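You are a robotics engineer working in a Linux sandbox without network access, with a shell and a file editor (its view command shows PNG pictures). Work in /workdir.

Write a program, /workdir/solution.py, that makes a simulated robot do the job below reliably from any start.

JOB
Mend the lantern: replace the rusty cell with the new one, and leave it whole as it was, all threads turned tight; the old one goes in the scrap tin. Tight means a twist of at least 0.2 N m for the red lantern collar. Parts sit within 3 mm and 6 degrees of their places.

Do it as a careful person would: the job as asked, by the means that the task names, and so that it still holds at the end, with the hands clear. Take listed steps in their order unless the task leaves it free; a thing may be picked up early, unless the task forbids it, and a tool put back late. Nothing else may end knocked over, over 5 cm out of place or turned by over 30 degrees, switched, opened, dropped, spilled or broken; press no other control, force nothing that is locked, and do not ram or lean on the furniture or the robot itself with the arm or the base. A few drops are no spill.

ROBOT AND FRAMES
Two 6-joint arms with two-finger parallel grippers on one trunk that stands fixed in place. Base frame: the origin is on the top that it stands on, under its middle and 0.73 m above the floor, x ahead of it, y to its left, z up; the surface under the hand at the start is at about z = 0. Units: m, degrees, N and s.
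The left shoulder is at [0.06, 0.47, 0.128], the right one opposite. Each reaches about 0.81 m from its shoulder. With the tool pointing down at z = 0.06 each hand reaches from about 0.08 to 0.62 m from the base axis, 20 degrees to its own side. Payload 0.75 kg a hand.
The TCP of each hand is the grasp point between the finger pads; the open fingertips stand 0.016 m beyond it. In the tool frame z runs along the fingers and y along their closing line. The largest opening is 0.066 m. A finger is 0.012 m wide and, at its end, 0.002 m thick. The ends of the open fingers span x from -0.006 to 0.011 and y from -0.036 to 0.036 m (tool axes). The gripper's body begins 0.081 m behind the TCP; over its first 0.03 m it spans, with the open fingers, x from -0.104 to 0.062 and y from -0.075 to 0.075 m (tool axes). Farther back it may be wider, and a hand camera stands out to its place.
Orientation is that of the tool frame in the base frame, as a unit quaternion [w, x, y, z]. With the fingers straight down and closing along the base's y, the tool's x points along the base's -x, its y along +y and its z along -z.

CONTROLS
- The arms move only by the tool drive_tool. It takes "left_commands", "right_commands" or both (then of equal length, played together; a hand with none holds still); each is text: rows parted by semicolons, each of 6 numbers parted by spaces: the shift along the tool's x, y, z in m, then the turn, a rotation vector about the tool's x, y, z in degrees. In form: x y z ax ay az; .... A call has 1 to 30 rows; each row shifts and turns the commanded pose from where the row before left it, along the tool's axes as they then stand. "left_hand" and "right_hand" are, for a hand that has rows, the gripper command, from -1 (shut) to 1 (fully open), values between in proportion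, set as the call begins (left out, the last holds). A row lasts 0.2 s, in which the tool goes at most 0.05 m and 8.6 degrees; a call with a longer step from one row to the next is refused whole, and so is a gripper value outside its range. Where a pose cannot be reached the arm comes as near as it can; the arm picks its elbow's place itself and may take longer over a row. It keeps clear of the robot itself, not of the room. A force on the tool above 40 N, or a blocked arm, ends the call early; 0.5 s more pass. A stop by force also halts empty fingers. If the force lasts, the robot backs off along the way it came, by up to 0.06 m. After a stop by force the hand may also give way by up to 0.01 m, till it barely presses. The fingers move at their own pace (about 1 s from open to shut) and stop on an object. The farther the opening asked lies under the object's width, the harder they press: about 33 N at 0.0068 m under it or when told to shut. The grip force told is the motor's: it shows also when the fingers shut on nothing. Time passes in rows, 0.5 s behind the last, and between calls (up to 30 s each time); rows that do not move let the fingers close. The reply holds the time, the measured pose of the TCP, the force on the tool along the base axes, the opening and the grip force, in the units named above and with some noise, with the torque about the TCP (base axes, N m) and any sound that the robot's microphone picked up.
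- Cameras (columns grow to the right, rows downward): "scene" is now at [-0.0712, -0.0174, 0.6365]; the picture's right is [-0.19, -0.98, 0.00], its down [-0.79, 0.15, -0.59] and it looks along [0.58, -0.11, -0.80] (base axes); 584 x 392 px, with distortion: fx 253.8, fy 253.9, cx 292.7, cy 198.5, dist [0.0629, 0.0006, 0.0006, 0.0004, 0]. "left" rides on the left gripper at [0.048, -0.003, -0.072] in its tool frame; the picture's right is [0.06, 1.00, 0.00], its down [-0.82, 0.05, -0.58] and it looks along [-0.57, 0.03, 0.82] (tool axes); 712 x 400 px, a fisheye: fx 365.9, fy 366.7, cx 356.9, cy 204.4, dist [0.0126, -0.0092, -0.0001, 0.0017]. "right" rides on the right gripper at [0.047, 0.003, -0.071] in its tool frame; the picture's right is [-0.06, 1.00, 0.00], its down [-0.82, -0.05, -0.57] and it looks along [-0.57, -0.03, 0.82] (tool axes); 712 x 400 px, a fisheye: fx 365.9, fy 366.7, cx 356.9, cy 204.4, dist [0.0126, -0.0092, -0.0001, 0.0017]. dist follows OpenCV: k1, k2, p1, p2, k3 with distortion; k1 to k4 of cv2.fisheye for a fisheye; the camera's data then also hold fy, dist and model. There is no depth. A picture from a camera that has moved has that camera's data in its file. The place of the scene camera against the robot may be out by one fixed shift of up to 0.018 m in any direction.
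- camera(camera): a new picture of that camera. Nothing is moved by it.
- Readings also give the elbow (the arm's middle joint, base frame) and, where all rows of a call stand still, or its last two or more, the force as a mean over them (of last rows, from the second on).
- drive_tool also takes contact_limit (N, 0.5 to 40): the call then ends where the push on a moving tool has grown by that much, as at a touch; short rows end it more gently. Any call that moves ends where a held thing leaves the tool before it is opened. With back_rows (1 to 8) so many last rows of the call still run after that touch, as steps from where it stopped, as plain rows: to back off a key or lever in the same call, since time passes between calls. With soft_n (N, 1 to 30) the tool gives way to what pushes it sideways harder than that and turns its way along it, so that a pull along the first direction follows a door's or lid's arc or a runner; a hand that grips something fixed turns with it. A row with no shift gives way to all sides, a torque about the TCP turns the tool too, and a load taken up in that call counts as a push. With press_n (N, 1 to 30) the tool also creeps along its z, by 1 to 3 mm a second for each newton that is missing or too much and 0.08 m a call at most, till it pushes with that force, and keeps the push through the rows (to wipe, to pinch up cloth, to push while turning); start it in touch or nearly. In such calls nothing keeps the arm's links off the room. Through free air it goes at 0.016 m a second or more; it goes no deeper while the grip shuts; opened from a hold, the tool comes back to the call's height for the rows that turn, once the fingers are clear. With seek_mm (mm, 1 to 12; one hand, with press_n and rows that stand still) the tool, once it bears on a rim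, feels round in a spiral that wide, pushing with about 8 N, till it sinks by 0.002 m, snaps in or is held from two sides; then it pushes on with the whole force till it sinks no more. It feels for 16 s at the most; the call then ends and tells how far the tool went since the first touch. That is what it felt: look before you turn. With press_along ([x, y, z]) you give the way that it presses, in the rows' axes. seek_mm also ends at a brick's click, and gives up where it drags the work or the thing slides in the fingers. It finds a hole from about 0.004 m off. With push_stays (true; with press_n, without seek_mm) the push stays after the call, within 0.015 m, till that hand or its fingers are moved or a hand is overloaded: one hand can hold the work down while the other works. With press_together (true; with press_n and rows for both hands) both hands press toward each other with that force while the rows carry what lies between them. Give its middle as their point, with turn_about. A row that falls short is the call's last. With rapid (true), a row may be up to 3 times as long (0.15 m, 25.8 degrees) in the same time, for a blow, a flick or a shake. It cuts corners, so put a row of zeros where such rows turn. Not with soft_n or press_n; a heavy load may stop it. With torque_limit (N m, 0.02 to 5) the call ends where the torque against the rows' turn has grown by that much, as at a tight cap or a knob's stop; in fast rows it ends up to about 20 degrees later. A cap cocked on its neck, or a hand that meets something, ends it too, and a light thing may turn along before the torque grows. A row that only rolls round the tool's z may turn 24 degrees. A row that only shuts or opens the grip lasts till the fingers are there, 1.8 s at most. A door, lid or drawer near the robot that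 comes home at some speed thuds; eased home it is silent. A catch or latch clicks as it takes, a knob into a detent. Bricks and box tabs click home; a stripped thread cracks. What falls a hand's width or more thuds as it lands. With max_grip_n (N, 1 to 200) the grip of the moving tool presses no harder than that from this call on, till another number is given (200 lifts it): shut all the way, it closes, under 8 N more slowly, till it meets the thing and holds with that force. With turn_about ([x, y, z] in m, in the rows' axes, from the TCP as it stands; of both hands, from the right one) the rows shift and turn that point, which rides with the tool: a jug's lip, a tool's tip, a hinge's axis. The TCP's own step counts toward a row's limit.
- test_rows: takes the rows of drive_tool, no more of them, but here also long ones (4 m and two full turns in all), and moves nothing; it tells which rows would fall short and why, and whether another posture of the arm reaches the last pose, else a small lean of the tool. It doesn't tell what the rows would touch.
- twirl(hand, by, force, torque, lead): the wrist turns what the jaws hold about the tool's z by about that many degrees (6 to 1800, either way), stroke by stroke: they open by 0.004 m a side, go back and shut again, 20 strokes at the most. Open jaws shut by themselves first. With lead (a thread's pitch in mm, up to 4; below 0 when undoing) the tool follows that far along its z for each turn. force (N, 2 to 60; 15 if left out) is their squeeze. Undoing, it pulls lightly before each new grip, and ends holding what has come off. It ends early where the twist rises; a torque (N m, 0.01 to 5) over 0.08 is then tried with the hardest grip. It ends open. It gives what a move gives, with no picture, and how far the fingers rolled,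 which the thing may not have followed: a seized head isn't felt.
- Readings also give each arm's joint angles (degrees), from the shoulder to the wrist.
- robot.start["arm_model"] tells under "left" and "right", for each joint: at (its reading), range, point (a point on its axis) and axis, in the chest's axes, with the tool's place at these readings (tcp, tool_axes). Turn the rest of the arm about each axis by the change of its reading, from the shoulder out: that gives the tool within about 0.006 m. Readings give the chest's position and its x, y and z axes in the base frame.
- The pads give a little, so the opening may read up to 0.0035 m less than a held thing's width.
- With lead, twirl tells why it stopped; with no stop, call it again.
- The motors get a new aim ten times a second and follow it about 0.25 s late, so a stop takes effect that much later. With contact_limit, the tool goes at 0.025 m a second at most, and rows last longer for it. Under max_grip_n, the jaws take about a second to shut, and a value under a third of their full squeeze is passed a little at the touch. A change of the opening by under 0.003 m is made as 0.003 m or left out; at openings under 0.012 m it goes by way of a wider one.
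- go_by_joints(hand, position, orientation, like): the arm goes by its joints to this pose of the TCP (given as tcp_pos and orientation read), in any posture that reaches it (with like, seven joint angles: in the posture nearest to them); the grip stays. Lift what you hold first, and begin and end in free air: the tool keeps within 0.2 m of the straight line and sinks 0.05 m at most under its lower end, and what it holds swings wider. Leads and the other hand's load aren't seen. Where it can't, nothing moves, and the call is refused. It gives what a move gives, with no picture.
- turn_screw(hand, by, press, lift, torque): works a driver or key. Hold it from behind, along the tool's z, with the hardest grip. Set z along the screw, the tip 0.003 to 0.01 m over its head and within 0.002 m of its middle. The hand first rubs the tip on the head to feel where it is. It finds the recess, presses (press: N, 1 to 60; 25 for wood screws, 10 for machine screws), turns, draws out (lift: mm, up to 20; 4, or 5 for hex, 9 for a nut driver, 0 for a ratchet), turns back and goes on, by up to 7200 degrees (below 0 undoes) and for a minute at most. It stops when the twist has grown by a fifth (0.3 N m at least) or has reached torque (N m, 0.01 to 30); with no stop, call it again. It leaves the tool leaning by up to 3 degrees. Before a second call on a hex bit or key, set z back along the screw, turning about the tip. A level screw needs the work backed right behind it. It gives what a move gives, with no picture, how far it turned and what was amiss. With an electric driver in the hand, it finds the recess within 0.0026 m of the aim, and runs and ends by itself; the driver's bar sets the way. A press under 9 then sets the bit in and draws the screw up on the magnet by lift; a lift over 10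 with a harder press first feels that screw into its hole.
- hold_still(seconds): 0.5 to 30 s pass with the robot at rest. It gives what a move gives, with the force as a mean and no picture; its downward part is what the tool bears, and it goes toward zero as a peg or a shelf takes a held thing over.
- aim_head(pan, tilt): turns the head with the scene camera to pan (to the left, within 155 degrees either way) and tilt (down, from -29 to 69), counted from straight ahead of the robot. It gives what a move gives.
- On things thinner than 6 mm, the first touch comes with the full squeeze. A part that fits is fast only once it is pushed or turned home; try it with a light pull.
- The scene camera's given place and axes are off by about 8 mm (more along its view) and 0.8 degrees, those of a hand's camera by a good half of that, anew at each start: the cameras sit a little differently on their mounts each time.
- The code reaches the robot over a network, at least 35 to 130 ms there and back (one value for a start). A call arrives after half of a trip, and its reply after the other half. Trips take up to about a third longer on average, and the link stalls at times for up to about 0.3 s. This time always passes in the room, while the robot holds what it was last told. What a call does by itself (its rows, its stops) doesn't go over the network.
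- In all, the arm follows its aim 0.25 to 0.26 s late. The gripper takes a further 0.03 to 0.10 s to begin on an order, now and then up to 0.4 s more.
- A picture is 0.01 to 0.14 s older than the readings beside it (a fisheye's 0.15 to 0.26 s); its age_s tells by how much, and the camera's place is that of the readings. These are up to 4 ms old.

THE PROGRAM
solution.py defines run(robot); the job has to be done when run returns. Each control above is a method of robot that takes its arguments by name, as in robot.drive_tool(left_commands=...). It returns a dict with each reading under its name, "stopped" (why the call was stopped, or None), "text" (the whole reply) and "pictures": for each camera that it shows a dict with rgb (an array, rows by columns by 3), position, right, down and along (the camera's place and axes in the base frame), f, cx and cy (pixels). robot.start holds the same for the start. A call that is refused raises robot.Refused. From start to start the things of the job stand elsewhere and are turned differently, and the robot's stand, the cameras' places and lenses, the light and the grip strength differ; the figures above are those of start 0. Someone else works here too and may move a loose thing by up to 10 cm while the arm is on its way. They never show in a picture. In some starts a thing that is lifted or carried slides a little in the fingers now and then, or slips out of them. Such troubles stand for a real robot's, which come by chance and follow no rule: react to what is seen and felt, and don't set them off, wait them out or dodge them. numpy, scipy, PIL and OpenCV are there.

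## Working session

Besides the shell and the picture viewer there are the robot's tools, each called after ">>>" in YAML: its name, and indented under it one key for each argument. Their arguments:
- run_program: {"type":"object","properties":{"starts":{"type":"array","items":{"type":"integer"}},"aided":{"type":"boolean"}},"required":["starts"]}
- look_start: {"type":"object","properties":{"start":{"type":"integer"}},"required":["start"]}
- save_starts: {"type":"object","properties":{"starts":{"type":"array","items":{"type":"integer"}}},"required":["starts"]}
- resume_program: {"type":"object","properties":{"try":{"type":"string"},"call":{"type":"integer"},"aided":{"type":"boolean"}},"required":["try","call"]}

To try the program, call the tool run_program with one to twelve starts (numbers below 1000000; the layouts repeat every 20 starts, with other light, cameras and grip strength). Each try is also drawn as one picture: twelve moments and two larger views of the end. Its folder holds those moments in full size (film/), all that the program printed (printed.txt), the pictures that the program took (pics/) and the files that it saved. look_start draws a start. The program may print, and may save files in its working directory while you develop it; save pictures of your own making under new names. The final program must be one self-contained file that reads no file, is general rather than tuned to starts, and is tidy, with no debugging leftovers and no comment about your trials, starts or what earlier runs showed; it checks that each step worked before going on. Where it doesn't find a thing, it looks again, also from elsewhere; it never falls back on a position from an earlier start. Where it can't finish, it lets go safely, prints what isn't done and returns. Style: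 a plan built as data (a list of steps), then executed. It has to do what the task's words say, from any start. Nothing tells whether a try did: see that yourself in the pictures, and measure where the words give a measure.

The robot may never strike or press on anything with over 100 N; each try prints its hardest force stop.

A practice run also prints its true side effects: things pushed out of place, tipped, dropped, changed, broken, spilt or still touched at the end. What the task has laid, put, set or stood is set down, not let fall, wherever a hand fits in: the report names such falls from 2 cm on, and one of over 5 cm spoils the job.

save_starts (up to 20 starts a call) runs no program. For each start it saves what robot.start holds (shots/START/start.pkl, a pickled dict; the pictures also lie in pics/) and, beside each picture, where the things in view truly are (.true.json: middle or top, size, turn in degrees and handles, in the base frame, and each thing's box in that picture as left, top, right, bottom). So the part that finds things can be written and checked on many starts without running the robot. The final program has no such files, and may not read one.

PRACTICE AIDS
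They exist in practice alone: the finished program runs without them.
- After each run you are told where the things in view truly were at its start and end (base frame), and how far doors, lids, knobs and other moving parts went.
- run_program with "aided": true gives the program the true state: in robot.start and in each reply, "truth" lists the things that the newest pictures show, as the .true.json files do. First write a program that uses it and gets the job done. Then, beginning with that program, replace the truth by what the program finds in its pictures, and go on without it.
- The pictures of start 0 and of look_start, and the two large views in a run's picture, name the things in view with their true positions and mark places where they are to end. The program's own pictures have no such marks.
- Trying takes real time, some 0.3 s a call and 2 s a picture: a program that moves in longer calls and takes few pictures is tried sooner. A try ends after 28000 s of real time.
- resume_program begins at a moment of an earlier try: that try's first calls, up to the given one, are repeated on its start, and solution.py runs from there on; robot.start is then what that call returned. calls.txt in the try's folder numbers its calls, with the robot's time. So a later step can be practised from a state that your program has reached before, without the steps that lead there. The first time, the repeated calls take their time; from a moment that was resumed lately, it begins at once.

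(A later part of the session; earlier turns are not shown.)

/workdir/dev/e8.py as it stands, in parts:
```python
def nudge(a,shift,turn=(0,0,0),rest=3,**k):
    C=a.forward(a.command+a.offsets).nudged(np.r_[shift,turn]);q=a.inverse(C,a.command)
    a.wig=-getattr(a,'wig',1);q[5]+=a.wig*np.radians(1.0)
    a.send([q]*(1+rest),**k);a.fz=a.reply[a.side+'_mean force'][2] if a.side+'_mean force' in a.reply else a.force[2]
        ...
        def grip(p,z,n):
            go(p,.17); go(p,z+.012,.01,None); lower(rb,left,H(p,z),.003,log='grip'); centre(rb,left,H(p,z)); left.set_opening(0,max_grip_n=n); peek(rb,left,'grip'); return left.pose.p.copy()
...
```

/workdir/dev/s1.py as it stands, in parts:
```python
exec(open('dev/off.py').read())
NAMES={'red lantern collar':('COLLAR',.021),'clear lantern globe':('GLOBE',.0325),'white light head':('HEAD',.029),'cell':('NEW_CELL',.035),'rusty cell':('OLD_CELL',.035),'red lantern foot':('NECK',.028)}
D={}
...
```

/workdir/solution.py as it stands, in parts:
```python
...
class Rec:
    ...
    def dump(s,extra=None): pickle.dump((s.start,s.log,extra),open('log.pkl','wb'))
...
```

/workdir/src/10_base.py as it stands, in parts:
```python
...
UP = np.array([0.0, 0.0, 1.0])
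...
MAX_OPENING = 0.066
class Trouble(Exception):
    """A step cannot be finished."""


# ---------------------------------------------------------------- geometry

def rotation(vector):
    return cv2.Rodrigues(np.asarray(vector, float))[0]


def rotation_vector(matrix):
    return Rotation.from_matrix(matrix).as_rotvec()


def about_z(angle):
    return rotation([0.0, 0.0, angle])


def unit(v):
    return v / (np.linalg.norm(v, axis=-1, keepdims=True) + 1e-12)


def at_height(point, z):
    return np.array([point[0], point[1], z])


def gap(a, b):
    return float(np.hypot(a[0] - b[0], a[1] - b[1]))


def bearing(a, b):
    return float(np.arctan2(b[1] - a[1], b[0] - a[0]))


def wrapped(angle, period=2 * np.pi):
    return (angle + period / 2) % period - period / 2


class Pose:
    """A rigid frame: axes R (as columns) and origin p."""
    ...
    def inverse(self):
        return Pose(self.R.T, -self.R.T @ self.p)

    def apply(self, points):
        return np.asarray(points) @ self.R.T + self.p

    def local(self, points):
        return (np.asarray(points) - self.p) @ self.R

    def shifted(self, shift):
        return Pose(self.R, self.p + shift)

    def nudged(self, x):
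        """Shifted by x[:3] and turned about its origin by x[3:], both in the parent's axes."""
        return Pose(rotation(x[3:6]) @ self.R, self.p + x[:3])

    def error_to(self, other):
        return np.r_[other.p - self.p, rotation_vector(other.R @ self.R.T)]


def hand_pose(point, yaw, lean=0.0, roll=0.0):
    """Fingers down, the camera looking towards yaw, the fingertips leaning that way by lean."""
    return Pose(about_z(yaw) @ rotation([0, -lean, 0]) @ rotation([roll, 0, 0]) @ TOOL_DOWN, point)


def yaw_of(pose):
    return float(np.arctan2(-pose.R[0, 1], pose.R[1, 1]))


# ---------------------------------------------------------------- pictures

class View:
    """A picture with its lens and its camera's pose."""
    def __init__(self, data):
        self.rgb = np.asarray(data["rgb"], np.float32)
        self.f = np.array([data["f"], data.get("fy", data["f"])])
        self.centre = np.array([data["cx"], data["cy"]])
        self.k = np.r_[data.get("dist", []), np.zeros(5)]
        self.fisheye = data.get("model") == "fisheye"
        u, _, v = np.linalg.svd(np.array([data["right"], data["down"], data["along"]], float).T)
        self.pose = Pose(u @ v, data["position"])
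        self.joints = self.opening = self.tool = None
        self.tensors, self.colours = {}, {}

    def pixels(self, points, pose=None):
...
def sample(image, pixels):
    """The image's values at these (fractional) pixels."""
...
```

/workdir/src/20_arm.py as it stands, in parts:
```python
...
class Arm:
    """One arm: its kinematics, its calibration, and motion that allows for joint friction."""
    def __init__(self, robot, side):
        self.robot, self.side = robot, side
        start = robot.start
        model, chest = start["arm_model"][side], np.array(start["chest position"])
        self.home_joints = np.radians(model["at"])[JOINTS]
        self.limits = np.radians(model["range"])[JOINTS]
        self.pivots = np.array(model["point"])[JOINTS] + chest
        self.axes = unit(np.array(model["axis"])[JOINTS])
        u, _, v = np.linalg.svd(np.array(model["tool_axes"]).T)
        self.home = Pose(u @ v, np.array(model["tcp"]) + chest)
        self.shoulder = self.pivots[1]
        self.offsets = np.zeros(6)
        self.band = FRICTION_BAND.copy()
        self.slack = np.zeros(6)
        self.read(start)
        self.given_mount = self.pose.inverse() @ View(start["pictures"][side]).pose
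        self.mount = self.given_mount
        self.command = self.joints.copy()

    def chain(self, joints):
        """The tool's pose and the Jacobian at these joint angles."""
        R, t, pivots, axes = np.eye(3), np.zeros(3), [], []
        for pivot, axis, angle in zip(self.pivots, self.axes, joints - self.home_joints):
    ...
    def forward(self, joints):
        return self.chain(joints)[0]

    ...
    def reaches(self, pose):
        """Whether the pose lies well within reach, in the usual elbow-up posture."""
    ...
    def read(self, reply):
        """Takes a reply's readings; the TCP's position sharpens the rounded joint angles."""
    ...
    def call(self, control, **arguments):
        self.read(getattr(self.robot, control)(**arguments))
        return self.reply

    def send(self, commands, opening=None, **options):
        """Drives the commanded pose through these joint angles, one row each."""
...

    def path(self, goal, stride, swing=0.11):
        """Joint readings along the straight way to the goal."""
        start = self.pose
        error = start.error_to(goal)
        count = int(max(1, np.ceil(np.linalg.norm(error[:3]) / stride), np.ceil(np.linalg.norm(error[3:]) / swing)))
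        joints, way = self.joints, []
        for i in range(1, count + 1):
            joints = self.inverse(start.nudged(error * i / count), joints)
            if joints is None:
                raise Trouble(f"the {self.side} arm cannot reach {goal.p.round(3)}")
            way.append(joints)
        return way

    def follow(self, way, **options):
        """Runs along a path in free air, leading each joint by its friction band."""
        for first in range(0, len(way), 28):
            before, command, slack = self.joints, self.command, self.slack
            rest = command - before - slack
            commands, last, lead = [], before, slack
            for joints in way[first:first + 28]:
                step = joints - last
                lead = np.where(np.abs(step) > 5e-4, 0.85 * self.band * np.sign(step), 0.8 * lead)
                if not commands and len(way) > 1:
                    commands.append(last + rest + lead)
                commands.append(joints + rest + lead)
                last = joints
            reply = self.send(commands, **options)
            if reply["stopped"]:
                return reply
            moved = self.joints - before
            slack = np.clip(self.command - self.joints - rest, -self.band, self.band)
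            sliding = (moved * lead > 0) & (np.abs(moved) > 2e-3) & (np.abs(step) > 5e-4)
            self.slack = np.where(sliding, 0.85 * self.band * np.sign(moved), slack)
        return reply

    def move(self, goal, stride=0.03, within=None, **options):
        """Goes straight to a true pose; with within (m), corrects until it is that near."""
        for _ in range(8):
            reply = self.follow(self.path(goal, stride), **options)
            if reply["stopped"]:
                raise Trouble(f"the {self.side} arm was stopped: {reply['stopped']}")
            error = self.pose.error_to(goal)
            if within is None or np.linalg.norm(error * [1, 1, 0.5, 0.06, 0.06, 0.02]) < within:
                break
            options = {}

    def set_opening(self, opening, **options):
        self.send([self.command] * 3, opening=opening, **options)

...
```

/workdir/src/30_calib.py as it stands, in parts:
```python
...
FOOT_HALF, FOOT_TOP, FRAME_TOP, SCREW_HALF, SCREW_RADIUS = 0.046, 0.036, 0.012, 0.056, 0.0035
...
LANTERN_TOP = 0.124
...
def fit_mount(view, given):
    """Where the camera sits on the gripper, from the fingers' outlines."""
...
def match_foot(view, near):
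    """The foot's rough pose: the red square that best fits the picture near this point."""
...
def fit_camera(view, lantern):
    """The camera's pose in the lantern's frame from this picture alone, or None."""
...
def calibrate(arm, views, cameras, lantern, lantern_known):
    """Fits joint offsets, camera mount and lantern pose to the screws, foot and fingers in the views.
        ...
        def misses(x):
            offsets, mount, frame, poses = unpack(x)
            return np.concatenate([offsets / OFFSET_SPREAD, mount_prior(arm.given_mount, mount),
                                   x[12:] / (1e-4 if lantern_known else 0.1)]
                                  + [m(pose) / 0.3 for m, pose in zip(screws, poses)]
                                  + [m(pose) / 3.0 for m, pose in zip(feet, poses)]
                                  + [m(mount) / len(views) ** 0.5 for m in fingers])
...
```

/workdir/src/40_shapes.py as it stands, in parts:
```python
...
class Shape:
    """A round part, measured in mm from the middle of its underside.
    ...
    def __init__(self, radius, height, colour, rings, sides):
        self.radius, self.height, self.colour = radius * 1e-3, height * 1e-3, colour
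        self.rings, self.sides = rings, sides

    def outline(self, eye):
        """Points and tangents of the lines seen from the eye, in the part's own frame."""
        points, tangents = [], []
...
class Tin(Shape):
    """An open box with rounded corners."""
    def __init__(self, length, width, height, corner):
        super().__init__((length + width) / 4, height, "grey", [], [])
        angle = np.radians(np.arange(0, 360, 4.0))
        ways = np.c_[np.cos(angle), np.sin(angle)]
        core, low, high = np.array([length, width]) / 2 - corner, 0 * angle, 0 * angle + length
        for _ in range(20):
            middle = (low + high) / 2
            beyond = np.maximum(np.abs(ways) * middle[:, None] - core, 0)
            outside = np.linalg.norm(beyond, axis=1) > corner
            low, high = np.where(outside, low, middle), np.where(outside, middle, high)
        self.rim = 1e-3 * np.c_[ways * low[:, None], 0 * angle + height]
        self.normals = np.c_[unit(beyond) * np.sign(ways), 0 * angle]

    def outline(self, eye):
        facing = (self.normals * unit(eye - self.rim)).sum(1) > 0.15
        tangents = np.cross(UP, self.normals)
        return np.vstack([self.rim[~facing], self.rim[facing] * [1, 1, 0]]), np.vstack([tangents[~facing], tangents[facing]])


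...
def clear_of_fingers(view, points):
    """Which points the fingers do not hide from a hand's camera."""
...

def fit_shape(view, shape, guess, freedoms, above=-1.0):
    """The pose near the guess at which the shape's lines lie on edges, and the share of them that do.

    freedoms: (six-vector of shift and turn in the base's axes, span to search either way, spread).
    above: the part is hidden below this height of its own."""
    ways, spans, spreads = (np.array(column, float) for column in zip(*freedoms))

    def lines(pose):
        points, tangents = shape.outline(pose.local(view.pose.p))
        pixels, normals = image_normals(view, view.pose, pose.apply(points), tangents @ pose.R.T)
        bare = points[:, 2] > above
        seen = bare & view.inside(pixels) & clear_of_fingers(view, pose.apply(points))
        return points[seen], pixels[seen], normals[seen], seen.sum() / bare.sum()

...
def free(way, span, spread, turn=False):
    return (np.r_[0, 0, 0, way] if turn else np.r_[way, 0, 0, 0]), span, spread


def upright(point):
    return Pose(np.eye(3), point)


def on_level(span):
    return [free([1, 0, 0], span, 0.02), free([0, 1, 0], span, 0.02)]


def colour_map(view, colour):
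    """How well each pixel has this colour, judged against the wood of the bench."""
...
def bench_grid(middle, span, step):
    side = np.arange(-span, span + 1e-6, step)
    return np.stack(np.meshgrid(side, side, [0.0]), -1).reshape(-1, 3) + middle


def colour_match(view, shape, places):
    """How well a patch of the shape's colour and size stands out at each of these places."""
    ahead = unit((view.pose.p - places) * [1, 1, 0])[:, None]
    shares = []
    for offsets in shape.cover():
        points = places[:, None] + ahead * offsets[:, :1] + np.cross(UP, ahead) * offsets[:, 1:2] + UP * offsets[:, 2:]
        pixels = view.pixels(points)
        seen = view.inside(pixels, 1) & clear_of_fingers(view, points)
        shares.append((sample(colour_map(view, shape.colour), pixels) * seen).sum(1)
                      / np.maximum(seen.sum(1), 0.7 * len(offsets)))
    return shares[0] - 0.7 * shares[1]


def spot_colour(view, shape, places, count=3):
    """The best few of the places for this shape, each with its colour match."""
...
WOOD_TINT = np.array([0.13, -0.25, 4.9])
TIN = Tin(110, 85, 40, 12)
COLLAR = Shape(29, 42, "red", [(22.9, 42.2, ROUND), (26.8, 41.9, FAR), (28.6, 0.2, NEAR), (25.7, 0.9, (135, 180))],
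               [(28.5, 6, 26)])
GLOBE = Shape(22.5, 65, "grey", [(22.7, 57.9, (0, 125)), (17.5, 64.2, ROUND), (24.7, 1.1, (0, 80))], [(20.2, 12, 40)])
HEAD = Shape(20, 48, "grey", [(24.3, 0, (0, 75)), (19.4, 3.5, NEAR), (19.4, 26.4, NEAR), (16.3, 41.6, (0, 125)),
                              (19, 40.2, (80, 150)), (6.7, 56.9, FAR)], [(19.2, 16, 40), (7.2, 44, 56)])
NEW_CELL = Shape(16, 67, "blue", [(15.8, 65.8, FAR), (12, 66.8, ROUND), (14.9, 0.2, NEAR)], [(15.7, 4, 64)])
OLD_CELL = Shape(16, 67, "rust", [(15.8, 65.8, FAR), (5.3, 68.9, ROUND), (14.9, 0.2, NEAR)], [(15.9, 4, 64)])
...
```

```bash
cd /workdir; python - <<'E'
s=open('src/10_base.py').read()
s=s.replace('''    """A step cannot be finished."""
''','''    """A step cannot be finished."""


class Mishap(Trouble):
    """An attempt failed in a way that another attempt may mend."""
''')
s=s.replace("self.joints = self.opening = self.tool = None","self.joints = self.opening = self.tool = self.held = None")
open('src/10_base.py','w').write(s)

s=open('src/20_arm.py').read()
s=s.replace('''        self.command = self.joints.copy()

''','''        self.command = self.joints.copy()
        self.held = self.grip = None
        self.calibrated = self.parked = False

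''',1)
a=s.index("    def path(");b=s.index("    def follow(")
s=s[:a]+'''    def path(self, goal, stride, swing=0.11):
        """Joint readings along the straight way to the goal; the wrist never rolls through its back."""
        start = self.pose
        headings = [bearing(self.shoulder, pose.p) for pose in (start, goal)]
        twist = headings[1] + wrapped(yaw_of(goal) - headings[1]) - headings[0] - wrapped(yaw_of(start) - headings[0])
        tilt = rotation_vector(about_z(-twist) @ goal.R @ start.R.T)
        count = int(max(1, np.ceil(np.linalg.norm(goal.p - start.p) / stride),
                        np.ceil(np.linalg.norm(tilt + twist * UP) / swing)))
        joints, way = self.joints, []
        for share in np.arange(1, count + 1) / count:
            turn = about_z(share * twist) @ rotation(share * tilt)
            joints = self.inverse(Pose(turn @ start.R, start.p + share * (goal.p - start.p)), joints)
            if joints is None:
                raise Trouble(f"the {self.side} arm cannot reach {goal.p.round(3)}")
            way.append(joints)
        return way

'''+s[b:]
s=s.replace('''raise Trouble(f"the {self.side} arm was stopped''','''raise Mishap(f"the {self.side} arm was stopped''')
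a=s.index("    def set_opening(")
s=s[:a]+'''    def nudge(self, change):
        """Shifts and turns the command a little, lets the arm settle and returns the upward force."""
        joints = self.inverse(self.forward(self.command + self.offsets).nudged(change), self.command)
        if joints is None:
            raise Trouble(f"the {self.side} arm is at the end of its reach")
        reply = self.send([joints] * 4)
        if reply["stopped"]:
            raise Mishap(f"the {self.side} arm was stopped: {reply['stopped']}")
        return reply.get(self.side + "_mean force", self.force)[2]

    def lower(self, goal, step=0.003, guided=-1.0, touch=4.0):
        """Feels its way down to the goal and tells whether it met something; it steers less below guided."""
        forces, lags = [], []
        trace = []  #DBG
        touched = False
        for _ in range(80):
            error = self.pose.error_to(goal)
            if touched or error[2] > -0.0005:
                break
            steer = 0.5 if self.pose.p[2] > guided else 0.15
            lags.append(self.command - self.joints)
            forces.append(self.nudge(np.r_[steer * error[:2], max(-step, error[2] - 0.0005), 0.2 * error[3:5], 0]))
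            touched = len(forces) > 2 and forces[-1] > np.median(forces[-8:-1]) + touch
            trace.append('%.1f(%.1f,%.1f)F%.1f' % (self.pose.p[2] * 1000, *mm(self.pose.error_to(goal)[:2]), forces[-1]))  #DBG
        log('lower', touched, ' '.join(trace if len(trace) < 12 else trace[:-8:3] + trace[-8:]))  #DBG
        if touched:
            self.send([self.joints + np.median(lags[-5:], axis=0)] * 3)
        return touched

    def roll(self, angle, rise=0.0, pace=0.35, **options):
        """Rolls the command about the tool's axis."""
        start, commands = self.forward(self.command + self.offsets), [self.command]
        count = int(np.ceil(abs(angle) / pace))
        for share in np.arange(1, count + 1) / count:
            commands.append(self.inverse(Pose(start.R @ about_z(share * angle), start.p + share * rise * UP), commands[-1]))
            if commands[-1] is None:
                raise Trouble(f"the {self.side} wrist cannot roll that far")
        return self.send(commands[1:], **options)

    def set_opening(self, opening, **options):
        self.send([self.command] * 3, opening=opening, **options)

    def release(self):
        self.set_opening(MAX_OPENING)
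        self.held = self.grip = None

    def look(self):
        """A picture from the hand's camera, taken at rest, with its true pose."""
        self.call("hold_still", seconds=0.5)
        view = View(self.robot.camera(camera=self.side)["pictures"][self.side])
        view.joints, view.opening, view.tool = self.joints, self.opening, self.pose
        view.pose = view.tool @ self.mount
        if self.held:
            view.held = view.tool @ self.grip, self.held.shape
        seen(self, view)  #DBG
        return view
'''
open('src/20_arm.py','w').write(s)

s=open('src/30_calib.py').read()
s=s.replace("x[12:] / (1e-4 if lantern_known else 0.1)]","x[12:] / (0.003 if lantern_known else 0.1)]")
open('src/30_calib.py','w').write(s)

s=open('src/40_shapes.py').read()
s=s.replace('''def fit_shape(''','''def in_sight(view, shape, points):
    """Which points of a shape neither the fingers nor another held part hide."""
    clear = clear_of_fingers(view, points)
    if view.held and view.held[1] is not shape:
        pose, held = view.held
        eye = pose.local(view.pose.p)
        ray = pose.local(points) - eye
        reach = np.clip(-(ray[..., :2] @ eye[:2]) / (ray[..., :2] ** 2).sum(-1),
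                        (held.height - eye[2]) / ray[..., 2], -eye[2] / ray[..., 2])
        clear &= np.linalg.norm(eye[:2] + reach[..., None] * ray[..., :2], axis=-1) > held.radius + 0.002
    return clear


def fit_shape(''')
s=s.replace("seen = bare & view.inside(pixels) & clear_of_fingers(view, pose.apply(points))","seen = bare & view.inside(pixels) & in_sight(view, shape, pose.apply(points))")
s=s.replace("seen = view.inside(pixels, 1) & clear_of_fingers(view, points)","seen = view.inside(pixels, 1) & in_sight(view, shape, points)")
s=s.replace("TIN = Tin(","FOOT = Shape(46, 36, \"red\", [], [])\nTIN = Tin(")
open('src/40_shapes.py','w').write(s)
E
cat > src/60_job.py <<'E'


# ---------------------------------------------------------------- the job

PAD = np.array([0.0, 0.0, 0.008])
SQUEEZE = 25
PITCH, COLLAR_TIGHT, NECK_TOP, TIN_FLOOR = 0.004, 0.038, 0.056, 0.004
LOOK_HEIGHT = 0.16
GOOD_FIT = 0.42

# Views of the lantern for calibration: yaw, lean and roll in degrees, then distance and height in m.
SURVEY = [(0, 0, 0, 0.045, 0.17), (50, 0, 0, 0.04, 0.17), (50, 0, 0, 0.09, 0.22), (0, 20, 15, 0.09, 0.18),
          (-50, 0, 0, 0.04, 0.17), (-50, -12, -15, 0.02, 0.19), (0, 0, 0, 0.1, 0.16), (-10, 0, 0, 0.02, 0.2),
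          (0, 10, -15, 0.07, 0.17), (90, 0, 0, 0.05, 0.17), (30, -15, 0, 0.0, 0.17), (-30, 25, 0, 0.11, 0.15)]

# Points on the open fingers and on the gripper's body (tool frame).
HAND = 1e-3 * np.array([(x, side * y, z) for side in (1, -1)
                        for z, y, xs in ((16, 36, (-6, 9)), (0, 42, (-8, 12)), (-15, 49, (-13, 15)), (-30, 56, (-19, 18)),
                                         (-50, 66, (-25, 0, 22)), (-60, 15, (35, 70)))
                        for x in xs]
                       + [(x, y, -81) for x in np.linspace(-104, 62, 7) for y in np.linspace(-75, 75, 6)])


class Part:
    """A loose thing. Heights in m: of its underside when seated in the lantern, of what it has to pass
    over on the way there, and of the pads above its underside; width is that between the pads."""

    def __init__(self, name, shape, seat=0.0, rim=0.0, hold=0.0, width=0.0, seated=True):
        self.name, self.shape, self.seat, self.rim, self.hold, self.width = name, shape, seat, rim, hold, width
        self.seated, self.pose = seated, None

    @property
    def top(self):
        return self.pose.p[2] + self.shape.top


def grasp_pose(point, yaw, lean):
    """The hand's pose with the middle of its pads at this point."""
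    pose = hand_pose(point, yaw, lean)
    return pose.shifted(-pose.R @ PAD)


def carry_pose(grip, point, yaw):
    """The hand's pose at which a part held like this stands upright on the point."""
    R = hand_pose(point, yaw).R
    axis = R @ grip.R[:, 2]
    R = rotation(unit(np.cross(axis, UP)) * np.arccos(np.clip(axis[2], -1, 1))) @ R
    return Pose(R, point - R @ grip.p)


class Job:
    def __init__(self, robot):
        self.robot = robot
        self.arms = [Arm(robot, "left"), Arm(robot, "right")]
        self.worker = self.helper = self.lantern = self.overview = None
        self.parts = {part.name: part for part in (
            Part("collar", COLLAR, seat=0.051, rim=0.124, hold=0.022, width=0.057),
            Part("globe", GLOBE, seat=0.059, rim=0.114, hold=0.038, width=0.0443),
            Part("head", HEAD, seat=0.056, rim=0.078, hold=0.014, width=0.038),
            Part("rusty cell", OLD_CELL, seat=0.008, rim=NECK_TOP, hold=0.060, width=0.0316),
            Part("new cell", NEW_CELL, seat=0.008, rim=NECK_TOP, hold=0.060, width=0.0316, seated=False),
            Part("tin", TIN, seated=False))}
        self.tin = self.parts["tin"]

    # ---- room to move

    def obstacles(self, without=()):
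        """Upright cylinders (x, y, radius, top) round everything that stands on the bench."""
        found = [(*self.lantern.p[:2], radius, top) for radius, top in ((0.088, 0.013), (0.062, FOOT_TOP), (0.025, NECK_TOP))]
        held = [arm.held for arm in self.arms]
        for part in self.parts.values():
            if part.pose is not None and part not in without and part not in held:
                found.append((*part.pose.p[:2], part.shape.extent, part.top))
        return np.array(found)

    def clearance(self, pose, without=()):
        points, things = pose.apply(HAND)[:, None], self.obstacles(without)
        beside = np.linalg.norm(points[..., :2] - things[:, :2], axis=-1) - things[:, 2]
        return np.maximum(beside, points[..., 2] - things[:, 3]).min()

    def ceiling(self):
        """The height at which fingertips or a carried part pass over everything."""
        return max(self.obstacles()[:, 3].max(), 0.07) + 0.014

    def lifted(self, arm, pose):
        """The pose, raised so far that the hand and its load pass over everything."""
        lowest = pose.apply(HAND)[:, 2].min()
        if arm.held:
            load, shape = pose @ arm.grip, arm.held.shape
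            lowest = min(lowest, load.p[2] + min(0, shape.top * load.R[2, 2]) - shape.radius * np.hypot(*load.R[:2, 2]))
        return pose.shifted(max(0.0, self.ceiling() - lowest) * UP)

    def rise(self, arm):
        goal = self.lifted(arm, arm.pose)
        if goal.p[2] > arm.pose.p[2] + 0.004:
            arm.move(goal, stride=0.008)

    def travel(self, arm, goal, within=None):
        """Up, across and down to the goal, with the other arm out of the way."""
        for other in self.arms:
            if other is not arm:
                self.park(other)
        arm.parked = False
        above = self.lifted(arm, goal)
        if gap(arm.pose.p, goal.p) > 0.015:
            self.rise(arm)
            arm.move(above, within=within if above.p[2] < goal.p[2] + 0.004 else None)
        if np.abs(arm.pose.error_to(goal) * [1, 1, 1, 0.1, 0.1, 0.1]).max() > 0.003:
            arm.move(goal, stride=0.012, within=within)

    def park(self, arm):
        if not arm.parked:
            if self.lantern:
                self.rise(arm)
            arm.move(hand_pose([0.3, 0.9 * arm.shoulder[1], 0.24], 0.0))
            arm.parked = True

    def best_yaw(self, arm, pose_at, point, without=()):
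        """The yaw at which pose_at(yaw) is within reach, also from above, and has the most room."""
        heading, options = bearing(arm.shoulder, point), []
        for turn in np.radians([0, -20, 20, -40, 40, -65, 65, -90, 90]):
            pose = pose_at(heading + turn)
            room = self.clearance(pose, without)
            options.append((min(room, 0.012) - 0.002 * abs(turn), room, heading + turn, pose))
        for _, room, yaw, pose in sorted(options, key=lambda option: -option[0]):
            if room > 0 and arm.reaches(pose) and arm.reaches(at_least(pose, LOOK_HEIGHT + 0.012)):
                return yaw
        return None

    def least_lean(self, arm, *points):
        """The least lean with which the arm can work at all these points, or None."""
        for lean in np.radians([0, 10, 20]):
            if all(arm.reaches(hand_pose(at_height(p + 0.01 * unit(p - arm.shoulder), LOOK_HEIGHT + 0.015),
                                         bearing(arm.shoulder, p), lean)) for p in points):
                return lean
        return None

    def free_spot(self, part, arms):
        """A bare place on the bench that these arms reach well, away from the other things."""
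        spots = bench_grid([0.27, 0, 0], 0.4, 0.02)
        spots = spots[(spots[:, 0] > 0.14) & (spots[:, 0] < 0.37)]
        things = self.obstacles([part])
        room = (np.linalg.norm(spots[:, None, :2] - things[:, :2], axis=-1) - things[:, 2]).min(1)
        spans = np.array([np.linalg.norm((spots - arm.shoulder)[:, :2], axis=1) for arm in arms])
        around = bench_grid(np.zeros(3), 0.05, 0.0125)
        bare = sample(colour_map(self.overview, "wood"), self.overview.pixels(spots[:, None] + around)).mean(1)
        cost = 8 * np.maximum(0.085 - room, 0) + 6 * np.maximum(spans.max(0) - 0.53, 0) \
            + 10 * np.maximum(0.27 - spans.min(0), 0) + 2 * np.maximum(0.9 - bare, 0) \
            + 0.5 * np.linalg.norm(spots - self.lantern.p, axis=1) + 0.5 * np.abs(spots[:, 0] - 0.25) + 9 * (room < 0.035)
        for spot in spots[np.argsort(cost)[:40]]:
            if all(self.least_lean(arm, spot) is not None for arm in arms):
                return spot
        raise Trouble(f"there is no free place for the {part.name}")

    # ---- finding things

    def look_over(self, pan=0):
        """A picture of the whole bench from the head, with both arms out of the way."""
        for arm in self.arms:
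            self.park(arm)
        self.robot.aim_head(pan=pan, tilt=58)
        self.robot.hold_still(seconds=0.5)
        view = View(self.robot.camera(camera="scene")["pictures"]["scene"])
        if self.lantern:
            foot = spot_colour(view, FOOT, bench_grid(self.lantern.p, 0.06, 0.003), 1)
            if foot:
                view.pose = view.pose.shifted(self.lantern.p - foot[0][0])
        return view

    def places_for(self, part, middle, span, step):
        """The places in this square where the part could stand."""
        places = bench_grid(at_height(middle, 0.0), span, step)
        places = places[(places[:, 0] > 0.06) & (places[:, 0] < 0.55)]
        if self.lantern:
            places = places[np.abs(self.lantern.local(places)[:, :2]).max(1) > 0.06]
        return places

    def recognise(self, view, part, middle, span):
        """The pose of the part, standing on the bench near this point, or None."""
        fits = []
        for place, match in spot_colour(view, part.shape, self.places_for(part, middle, span, 0.004), 4):
            if part is self.tin:
                freedoms = on_level(0.012) + [free(UP, 0.3, 0.5, turn=True)]
                fits += [fit_shape(view, TIN, Pose(about_z(yaw), place), freedoms) for yaw in np.arange(5) * np.pi / 5]
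            else:
                fits.append(fit_shape(view, part.shape, upright(place), on_level(0.008)))
        pose, score = max(fits, key=lambda fit: fit[1], default=(None, 0.0))
        log('recognise', part.name, pose and mm(pose.p), '%.2f' % score, sorted(round(f[1], 2) for f in fits)[-4:-1])  #DBG
        shown(view, part.shape, pose, '%s %.2f' % (part.name, score))  #DBG
        return pose if score > GOOD_FIT else None

    def vantage(self, arm, point, turn=0.0):
        """A pose from which the hand's camera sees this point of the bench."""
        yaw = bearing(arm.shoulder, point) + turn
        for back, lean in ((0.06, 0), (0.09, 0), (0.1, 10), (0.13, 20), (0.17, 25), (0.22, 30)):
            pose = hand_pose(at_height(point, LOOK_HEIGHT) + about_z(yaw) @ [-back, 0, 0], yaw, np.radians(lean))
            pose = self.lifted(arm, pose)
            if gap(pose.p, arm.shoulder) > 0.17 and arm.reaches(pose.shifted(0.01 * UP)):
                return pose
        return None

    def locate(self, arm, part):
        """Finds a part on the bench with the hand's camera: where it was, then from the head's hints."""
        def guesses():
            if part.pose is not None:
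                yield from ((part.pose.p, turn) for turn in (0.0, 0.8, -0.8))
            for pan in (0, 20):
                hints = spot_colour(self.look_over(pan), part.shape, self.places_for(part, [0.3, 0, 0], 0.45, 0.006), 4)
                yield from ((place, 0.0) for place, _ in hints)

        for point, turn in guesses():
            vantage = self.vantage(arm, point, turn)
            if vantage:
                self.travel(arm, vantage)
                pose = self.recognise(arm.look(), part, point, 0.14)
                if pose:
                    part.pose = pose
                    return
        raise Trouble(f"the {part.name} is not to be found")

    def refine(self, arm, part):
        """Measures a part that stands right under the hand."""
        view = arm.look()
        hidden = NECK_TOP - part.seat if part.seated and part.seat < NECK_TOP - 0.01 else -1.0
        pose, score = fit_shape(view, part.shape, part.pose, on_level(0.005 if part.seated else 0.01), hidden)
        log('refine', part.name, mm(pose.p), mm(pose.p - part.pose.p), '%.2f' % score)  #DBG
        shown(view, part.shape, pose, '%s refine %.2f' % (part.name, score))  #DBG
        if score < GOOD_FIT - 0.1:
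            raise Mishap(f"the {part.name} is not where it was")
        part.pose = pose

    def check_grip(self, arm):
        """Measures how the held part lies in the fingers."""
        part, view = arm.held, arm.look()
        if abs(arm.opening - part.width) > 0.012:
            raise Mishap(f"the {part.name} has left the fingers")
        x, y, z = view.tool.R.T
        guess = view.tool @ arm.grip
        pivot = np.r_[np.cross(y, guess.p - view.tool.apply(PAD)), y]
        freedoms = [free(x, 0.003, 0.002), free(z, 0.008, 0.002), (pivot, 0.1, 0.04), free(y, 0, 0.0005), free(x, 0, 0.005, True)]
        pose, score = fit_shape(view, part.shape, guess, freedoms)
        log('in hand', part.name, 'w', arm.opening, 'at', mm(pose.p), 'change', mm((pose.p - guess.p) @ view.tool.R), 'tilt', dg(pose.R[:2, 2]), '%.2f' % score)  #DBG
        shown(view, part.shape, pose, '%s held %.2f' % (part.name, score))  #DBG
        if score > GOOD_FIT:
            arm.grip = view.tool.inverse() @ pose
        return view

    # ---- taking and setting down

    def pick(self, arm, part, lean):
        def pose_at(yaw):
            return grasp_pose(part.pose.p + part.hold * UP, yaw, lean)

        inside = [other for other in self.parts.values() if other.seated and part.seated]
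        yaw = self.best_yaw(arm, pose_at, part.pose.p, [part] + inside)
        if yaw is None:
            raise Trouble(f"there is no room to grip the {part.name}")
        highest = max(other.top for other in [part] + inside)
        self.travel(arm, at_least(pose_at(yaw), highest + 0.03), within=0.002)
        if not (part.seated and part.name == "collar"):
            self.refine(arm, part)
        arm.move(at_least(pose_at(yaw), min(highest + 0.024, pose_at(yaw).p[2] + 0.03)), stride=0.008)
        if arm.lower(pose_at(yaw), touch=6.0):
            raise Mishap(f"the fingers met something at the {part.name}")
        self.close_on(arm, part)

    def close_on(self, arm, part):
        arm.set_opening(0, max_grip_n=SQUEEZE)
        log('closed', part.name, arm.opening, arm.squeeze, mm(arm.pose.p))  #DBG
        if abs(arm.opening - part.width) > 0.004:
            raise Mishap(f"the fingers did not close on the {part.name}")
        arm.held, arm.grip = part, arm.pose.inverse() @ part.pose
        arm.grip.p[1] -= (arm.grip.apply(part.hold * UP))[1]

    def lift(self, arm):
        part = arm.held
        if part.seated:
            arm.move(arm.pose.shifted((part.rim + 0.008 - part.seat) * UP), stride=0.005)
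            part.seated = False
        self.rise(arm)
        self.check_grip(arm)

    def put(self, arm, point, rim, without=()):
        """Lowers the held part onto a point; below rim, other things may guide it."""
        part = arm.held
        yaw = self.best_yaw(arm, lambda yaw: carry_pose(arm.grip, point, yaw), point, without)
        if yaw is None:
            raise Mishap(f"there is no room to set the {part.name} down")
        self.travel(arm, carry_pose(arm.grip, at_height(point, rim + 0.018), yaw), within=0.002)
        self.check_grip(arm)
        goal = carry_pose(arm.grip, point, yaw)
        touched = arm.lower(goal.shifted(-0.012 * UP), guided=goal.p[2] + rim - point[2] - 0.004)
        part.pose = arm.pose @ arm.grip
        log('put', part.name, touched, mm(part.pose.p - point), 'tilt', dg(part.pose.R[:2, 2]))  #DBG
        if not touched or part.pose.p[2] > point[2] + 0.006:
            raise Mishap(f"the {part.name} did not come to rest in its place")
        part.pose = upright(at_height(part.pose.p, point[2]))
        arm.release()
        highest = max(part.top, rim)
        arm.move(at_least(arm.pose, highest + 0.03), stride=0.008)

    def transfer(self, part, aim, deliver):
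        """Takes a part and has deliver(arm) set it down near aim(); the other arm helps where one does not reach."""
        for _ in range(8):
            arm = self.worker
            try:
                if not part.seated:
                    self.locate(self.nearest_arm(part), part)
                point = aim()
                leans = [(self.least_lean(arm, part.pose.p, point), arm) for arm in (self.worker, self.helper)]
                direct = [(lean, arm) for lean, arm in leans if lean is not None and (arm is self.worker or not part.seated)]
                if direct:
                    lean, arm = direct[0]
                else:
                    arm = self.worker if self.least_lean(self.worker, part.pose.p) is not None else self.helper
                    point = self.free_spot(part, self.arms)
                    lean = self.least_lean(arm, part.pose.p, point)
                    if lean is None:
                        raise Trouble(f"the {part.name} is out of reach")
                log('transfer', part.name, arm.side, 'lean', dg(lean), 'direct', bool(direct), mm(point))  #DBG
                if not arm.calibrated:
                    self.survey(arm)
                    continue
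                self.pick(arm, part, lean)
                self.lift(arm)
                if direct:
                    return deliver(arm, point)
                self.set_down(arm, point)
            except Mishap as mishap:
                log('MISHAP', mishap)  #DBG
                self.recover(arm)
        raise Trouble(f"the {part.name} could not be moved to its place")

    def nearest_arm(self, part):
        arm = self.worker
        if part.pose is not None and self.least_lean(arm, part.pose.p) is None:
            arm = self.helper
        if not arm.calibrated:
            self.survey(arm)
        return arm

    def recover(self, arm):
        arm.look()  #DBG
        self.rise(arm)
        arm.look()  #DBG
        self.robot.camera(camera="scene")  #DBG
        raise Trouble("no recovery yet")

    def set_down(self, arm, point):
        part = arm.held
        self.put(arm, point, 0.0)
        self.refine(arm, part)

    def into_lantern(self, arm, point):
        part = arm.held
        self.put(arm, at_height(point, part.seat), part.rim, [other for other in self.parts.values() if other.seated])
        part.seated = True
        if part.name != "collar":
            self.refine(arm, part)

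    def into_tin(self, arm, point):
        part = arm.held
        for _ in range(3):
            yaw = bearing(arm.shoulder, point)
            self.travel(arm, self.lifted(arm, carry_pose(arm.grip, point + about_z(yaw) @ [-0.05, 0, 0], yaw)))
            pose = self.recognise(arm.look(), self.tin, point, 0.14)
            if pose is None:
                raise Mishap("the tin is not where it was")
            moved, point, self.tin.pose = gap(pose.p, point), pose.p, pose
            if moved < 0.012:
                break
        self.put(arm, at_height(point, TIN_FLOOR), TIN.top, [self.tin])

    # ---- the steps of the plan

    def find_everything(self):
        for pan in (0, 25, -25):
            self.overview = self.look_over(pan)
            foot = spot_colour(self.overview, FOOT, self.places_for(None, [0.3, 0, 0], 0.32, 0.006), 1)
            if foot and foot[0][1] > 0.6:
                break
        else:
            raise Trouble("the lantern is not to be found")
        self.lantern = upright(foot[0][0])
        self.worker, self.helper = sorted(self.arms, key=lambda arm: gap(arm.shoulder, self.lantern.p))
        self.seat_parts()
        self.survey(self.worker)
        self.seat_parts()
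        self.overview.pose = self.overview.pose.shifted(self.lantern.p - foot[0][0])
        for part in self.parts["new cell"], self.tin:
            hint = spot_colour(self.overview, part.shape, self.places_for(part, [0.3, 0, 0], 0.3, 0.006), 1)
            part.pose = upright(hint[0][0]) if hint else None
            log('hint', part.name, hint)  #DBG
            self.locate(self.nearest_arm(part), part)

    def seat_parts(self):
        for part in self.parts.values():
            if part.seated:
                part.pose = upright(at_height(self.lantern.p, part.seat))

    def survey_pose(self, arm, yaw, lean, roll, back, height):
        """One view of the lantern, swung towards the shoulder until the arm reaches it."""
        heading = bearing(arm.shoulder, self.lantern.p)
        yaw, lean, roll = np.radians([yaw, lean, roll]) * [np.sign(arm.shoulder[1]), 1, 1] + [heading, 0, 0]
        pose = hand_pose(about_z(yaw) @ [-back, -np.tan(roll) * (height - 0.03), height], yaw, lean, roll)
        for swing in np.radians(np.arange(0, 45, 5)):
            swung = self.lifted(arm, Pose(rotation(swing * about_z(heading) @ [0, -1, 0]), self.lantern.p) @ pose)
            if arm.reaches(swung.shifted(0.005 * UP)):
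                return swung
        return None

    def survey(self, arm):
        """Calibrates an arm and its camera on the lantern; the first arm also measures the lantern's place."""
        known, lantern, views, cameras = self.worker.calibrated, self.lantern, [], []
        mount = None
        for entry in SURVEY:
            pose = self.survey_pose(arm, *entry)
            if pose is None:
                continue
            self.travel(arm, pose)
            view = arm.look()
            if mount is None:
                mount = fit_mount(view, arm.given_mount)
                arm.mount = mount or arm.mount
                view.pose = view.tool @ arm.mount
            if not known and not views:
                lantern = self.lantern = match_foot(view, lantern.p) or lantern
            camera = fit_camera(view, lantern)
            if camera is not None:
                views.append(view)
                cameras.append(camera)
        if len(views) < 4:
            raise Trouble(f"the {arm.side} camera does not see the lantern")
        lantern, screws, miss = calibrate(arm, views, cameras, lantern, known)
        log('calib', arm.side, len(views), screws, '%.2f' % miss, dg(arm.offsets), mm(arm.mount.p), mm(lantern.p), dg(rotation_vector(lantern.R)))  #DBG
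        arm.calibrated = True
        if not known:
            self.lantern = lantern

    def at_collar(self, height, turn):
        """The upright hand's pose at the collar, when that has its underside at this height."""
        yaw = bearing(self.worker.shoulder, self.lantern.p) + turn
        return grasp_pose(at_height(self.lantern.p, height + self.parts["collar"].hold), yaw, 0.0)

    def grip_collar(self, height, turn):
        """Rolls the open hand round the collar to this turn, and shuts it."""
        arm, goal = self.worker, self.at_collar(height, turn)
        if gap(arm.pose.p, goal.p) > 0.01 or arm.pose.p[2] > goal.p[2] + 0.02:
            self.travel(arm, at_least(self.at_collar(height, 0.0), LANTERN_TOP + 0.026), within=0.0015)
            arm.move(self.at_collar(0.078, 0.0), stride=0.008, within=0.0015)
            arm.move(self.at_collar(height, 0.0), stride=0.006)
        arm.roll(wrapped(yaw_of(arm.pose) - yaw_of(goal) + turn) - turn)
        arm.move(goal, stride=0.006, within=0.001)
        arm.set_opening(0, max_grip_n=SQUEEZE)
        if abs(arm.opening - self.parts["collar"].width) > 0.004:
            raise Trouble("the fingers did not close on the collar")

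    def unscrew(self):
        arm = self.worker
        for stroke in range(7):
            self.grip_collar(COLLAR_TIGHT + stroke * PITCH / 2, -np.pi / 2)
            reply = arm.roll(-np.pi, PITCH / 2)
            log('undo', stroke, reply['stopped'], mm(arm.pose.p), arm.force, arm.moment, arm.opening)  #DBG
            arm.release()
        arm.roll(np.pi / 2)
        arm.look()  #DBG

    def set_aside(self, name):
        part = self.parts[name]
        self.transfer(part, lambda: self.free_spot(part, [self.worker]), self.set_down)

    def scrap(self, name):
        self.transfer(self.parts[name], lambda: self.tin.pose.p, self.into_tin)

    def install(self, name):
        self.transfer(self.parts[name], lambda: self.lantern.p, self.into_lantern)

    def screw_down(self):
        arm = self.worker
        for stroke in range(10):
            self.grip_collar(max(COLLAR_TIGHT, self.parts["collar"].seat - stroke * PITCH / 2), np.pi / 2)
            arm.nudge([0, 0, -0.003, 0, 0, 0])
            trace = []  #DBG
            for piece in range(9):
                arm.roll(np.pi / 9, -PITCH / 18, pace=0.12)
                trace.append('%.2f/%.1f/%.1f/%.1f' % (arm.moment[2], arm.force[2], arm.pose.p[2] * 1000, np.degrees(arm.command[5] - arm.joints[5])))  #DBG
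                tight = abs(arm.moment[2]) > 0.3
                if tight:
                    break
            log('screw', stroke, *trace)  #DBG
            arm.look()  #DBG
            arm.release()
            if tight:
                return
        raise Trouble("the collar does not get tight")

    def withdraw(self):
        self.rise(self.worker)
        self.travel(self.worker, self.vantage(self.worker, self.lantern.p))  #DBG
        self.worker.look()  #DBG
        self.look_over()


def at_least(pose, height):
    return pose.shifted(max(0.0, height - pose.p[2]) * UP)


PLAN = [
    ("find the lantern, the new cell and the tin", Job.find_everything),
    ("unscrew the collar", Job.unscrew),
    ("take the collar off", Job.set_aside, "collar"),
    ("take the globe off", Job.set_aside, "globe"),
    ("take the light head with its reflector off", Job.set_aside, "head"),
    ("put the rusty cell in the scrap tin", Job.scrap, "rusty cell"),
    ("put the new cell in", Job.install, "new cell"),
    ("put the light head back", Job.install, "head"),
    ("put the globe back", Job.install, "globe"),
    ("put the collar back", Job.install, "collar"),
    ("screw the collar tight", Job.screw_down),
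    ("take the hands away", Job.withdraw),
]


def run(robot):
    job = Job(robot)
    for index, (_, step, *arguments) in enumerate(PLAN):
        try:
            log('STEP', _)  #DBG
            step(job, *arguments)
        except (Trouble, robot.Refused) as trouble:
            print(f"Stopped: {trouble}. Not done: " + "; ".join(entry[0] for entry in PLAN[index:]))
            return
    print("The lantern is mended.")
E
python - <<'E'
s=open('/workdir/src/40_shapes.py').read()
s=s.replace('''        self.rings, self.sides = rings, sides
''','''        self.rings, self.sides = rings, sides
        self.top = 1e-3 * max([height] + [z + 1 for _, z, _ in rings])
        self.extent = 1e-3 * max([radius] + [r for r, _, _ in rings])
''')
s=s.replace('''        self.normals = np.c_[''','''        self.extent = 1e-3 * low.max()
        self.normals = np.c_[''')
open('/workdir/src/40_shapes.py','w').write(s)
E
cat > dev/dbg.py <<'E'


import pickle, time, traceback
np.set_printoptions(precision=3, suppress=True, linewidth=200)
SHORT={'white light head':'head','silver reflector':'refl','clear lantern globe':'globe','red lantern collar':'collar','red lantern foot':'foot','cell':'new','rusty cell':'old','scrap tin':'tin'}
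class Rec:
    def __init__(s, robot):
        s._r=robot; s.start=robot.start; s.Refused=robot.Refused; s.log=[]; s.f=open('notes.txt','w'); s.last=robot.start; s.seen={}; s.views=[]; s.ims=[]; s.pic=0
    def __getattr__(s, name):
        def f(**k):
            r=getattr(s._r,name)(**k)
            s.log.append((name,k,{a:b for a,b in r.items() if a!='pictures'}))
            if name=='camera': s.pic=len(s.log); s.data=r['pictures'][k['camera']]
            if 'clock' in r: s.last=r
            extra=[l for l in r['text'].split('\n') if l and not l.startswith(('clock','left','right','chest','head pan','taken'))]
            if extra or r['stopped']: log('   [%s]'%name,r['stopped'],extra)
            if name=='camera' and r.get('truth'):
                T=r['truth']['things'] if isinstance(r['truth'],dict) else r['truth']; out=[]
                for t in T:
                    if 'centre' in t and t['name'] in SHORT:
                        c=np.array(t['centre'])*1000;o=s.seen.get(t['name'])
                        if o is None or abs(o[0]-c).max()>1.5 or abs(o[1]-t.get('tilt',0))>1.5:
                            s.seen[t['name']]=c,t.get('tilt',0);out.append('%s %d %d %d y%d t%d'%(SHORT[t['name']],*c.round(),t['yaw'],t.get('tilt',0)))
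                if out: log('          TRUE',' | '.join(out))
            return r
        return f
def log(*a): print('#%d t%.0f'%(len(RB.log),RB.last['clock']),*a,file=RB.f,flush=True)
def mm(v): return (np.asarray(v)*1000).round(1)
def dg(v): return np.degrees(v).round(1)
def seen(arm,v):
    T=RB.log[-1][2].get('truth')
    RB.views.append(dict(i=RB.pic,side=arm.side,data={k:x for k,x in RB.data.items() if k!='rgb'},pose=(v.pose.R,v.pose.p),tool=(v.tool.R,v.tool.p),joints=v.joints,opening=v.opening,truth=T,
        held=arm.held and (arm.held.name,arm.grip.R,arm.grip.p)))
def shown(v,shape,pose,text,S=240):
    if pose is None: im=cv2.resize(v.rgb[::-1,::-1,::-1].astype(np.uint8),(S,S))
    else:
        pts,tan=shape.outline(pose.local(v.pose.p));px=v.pixels(pose.apply(pts));c=(px.max(0)+px.min(0))/2;k=S/(np.ptp(px,axis=0).max()*1.35)
        M=np.array([[-k,0,S/2+k*c[0]],[0,-k,S/2+k*c[1]]]);im=cv2.warpAffine((255*(v.rgb/255)**.75).astype(np.uint8)[...,::-1].copy(),M,(S,S),flags=cv2.INTER_CUBIC)
        for p,ok in zip(px,in_sight(v,shape,pose.apply(pts))): cv2.circle(im,tuple(np.round((M@[*p,1])*8).astype(int).tolist()),6,(0,255,0) if ok else (255,0,255),-1,cv2.LINE_AA,3)
    cv2.putText(im,'%d %s'%(RB.pic,text),(3,12),0,.42,(0,255,255));RB.ims.append(im)
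_run=run
def run(robot):
    global RB
    RB=Rec(robot)
    try: _run(RB)
    except Exception: log(traceback.format_exc()); raise
    finally:
        pickle.dump(({a:b for a,b in RB.start.items() if a!='pictures'},RB.log,RB.views),open('log.pkl','wb'))
        ims=RB.ims
        if ims:
            while len(ims)%8: ims.append(ims[0]*0)
            cv2.imwrite('fits.jpg',np.vstack([np.hstack(ims[i:i+8]) for i in range(0,len(ims),8)]))
E
cat > mk.sh <<'E'
#!/bin/bash
cd /workdir
if [ "$1" = final ]; then cat src/*.py | grep -v '#DBG' > solution.py; else cat src/*.py dev/dbg.py $1 > solution.py; fi
python -c "import ast;ast.parse(open('solution.py').read())"; wc -l solution.py
E
chmod +x mk.sh; ./mk.sh
```

```text
1414 solution.py
```

>>> run_program:
  starts: [0,16]
  aided: true

```text
start 0: the program ran to its end; ended at 84 s after 69 calls; force stops 0; side effects: none; picture: runs/015_start0/film.png
truly, at the start (base frame, m): cell middle [0.319, 0.05, 0.035], turned 66.0 degrees; white light head middle [0.33, 0.16, 0.085], turned -90.0 degrees; silver reflector middle [0.33, 0.16, 0.09], turned -90.0 degrees; clear lantern globe middle [0.33, 0.16, 0.092], turned -90.0 degrees; red lantern collar middle [0.33, 0.16, 0.059], turned -90.0 degrees; scrap tin top [0.349, -0.082, 0.004], turned -166.0 degrees; scrap tin middle [0.349, -0.082, 0.02], turned -166.0 degrees; red lantern foot middle [0.329, 0.16, 0.028], turned -90.0 degrees; leaflet middle [0.554, 0.165, 0.133], turned -88.0 degrees; porcelain fuse cover middle [0.38, -0.36, 0.016], turned -86.0 degrees; red cartridge fuse middle [0.275, -0.368, 0.011], turned -86.0 degrees
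truly, at the end (base frame, m): cell middle [0.319, 0.05, 0.035], turned 66.0 degrees; white light head middle [0.33, 0.16, 0.085], turned -90.0 degrees; silver reflector middle [0.33, 0.16, 0.09], turned -90.0 degrees; clear lantern globe middle [0.33, 0.16, 0.092], turned -90.0 degrees; red lantern collar middle [0.33, 0.16, 0.059], turned -90.0 degrees; scrap tin top [0.349, -0.082, 0.004], turned -166.0 degrees; red lantern foot middle [0.329, 0.16, 0.028], turned -90.0 degrees; scrap tin middle [0.349, -0.082, 0.02], turned -166.0 degrees; leaflet middle [0.554, 0.165, 0.133], turned -88.0 degrees
Stopped: the right arm cannot reach [0.282 0.058 0.155]. Not done: find the lantern, the new cell and the tin; unscrew the collar; take the collar off; take the globe off; take the light head with its reflector off; put the rusty cell in the scrap tin; put the new cell in; put the light head back; put the globe back; put the collar back; screw the collar tight; take the hands away

start 16: the program ran to its end; ended at 462 s after 352 calls; force stops 0; side effects: lantern cell old is still touched; picture: runs/015_start16/film.png
truly, at the start (base frame, m): cell middle [0.297, -0.149, 0.035], turned 158.0 degrees; white light head middle [0.33, 0.01, 0.085], turned -90.0 degrees; silver reflector middle [0.33, 0.01, 0.09], turned -90.0 degrees; clear lantern globe middle [0.33, 0.01, 0.092], turned -90.0 degrees; red lantern collar middle [0.33, 0.01, 0.059], turned -90.0 degrees; scrap tin top [0.408, -0.215, 0.004], turned -105.0 degrees; red lantern foot middle [0.329, 0.01, 0.028], turned -90.0 degrees; scrap tin middle [0.408, -0.215, 0.02], turned -105.0 degrees; leaflet middle [0.586, 0.118, 0.133], turned -79.0 degrees; porcelain fuse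 cover middle [0.38, -0.51, 0.016], turned -86.0 degrees; red cartridge fuse middle [0.275, -0.518, 0.011], turned -86.0 degrees; brown switch dome middle [0.49, -0.485, 0.013], turned -90.0 degrees
truly, at the end (base frame, m): cell middle [0.297, -0.149, 0.035], turned 158.0 degrees; white light head middle [0.166, -0.043, 0.029], turned -108.0 degrees; silver reflector middle [0.166, -0.043, 0.034], turned -108.0 degrees; clear lantern globe middle [0.168, 0.077, 0.033], turned -104.0 degrees; red lantern collar middle [0.249, 0.176, 0.021], turned 87.0 degrees; rusty cell middle [0.368, -0.247, 0.12], turned -139.0 degrees; scrap tin top [0.408, -0.215, 0.004], turned -105.0 degrees; scrap tin middle [0.408, -0.215, 0.02], turned -105.0 degrees; red lantern foot middle [0.329, 0.01, 0.028], turned -89.0 degrees; porcelain fuse cover middle [0.38, -0.51, 0.016], turned -86.0 degrees; brown switch dome middle [0.49, -0.485, 0.013], turned -90.0 degrees; red cartridge fuse middle [0.275, -0.518, 0.011], turned -86.0 degrees; porcelain fuse cover middle [0.38, -0.58, 0.016], turned -88.0 degrees; porcelain tumbler switch middle [0.49, -0.57, 0.02], turned -90.0 degrees; blue cartridge fuse middle [0.275, -0.584, 0.011], turned -87.0 degrees; porcelain fuse cover middle [0.38, -0.65, 0.016], turned -93.0 degrees
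Stopped: no recovery yet. Not done: put the rusty cell in the scrap tin; put the new cell in; put the light head back; put the globe back; put the collar back; screw the collar tight; take the hands away
```

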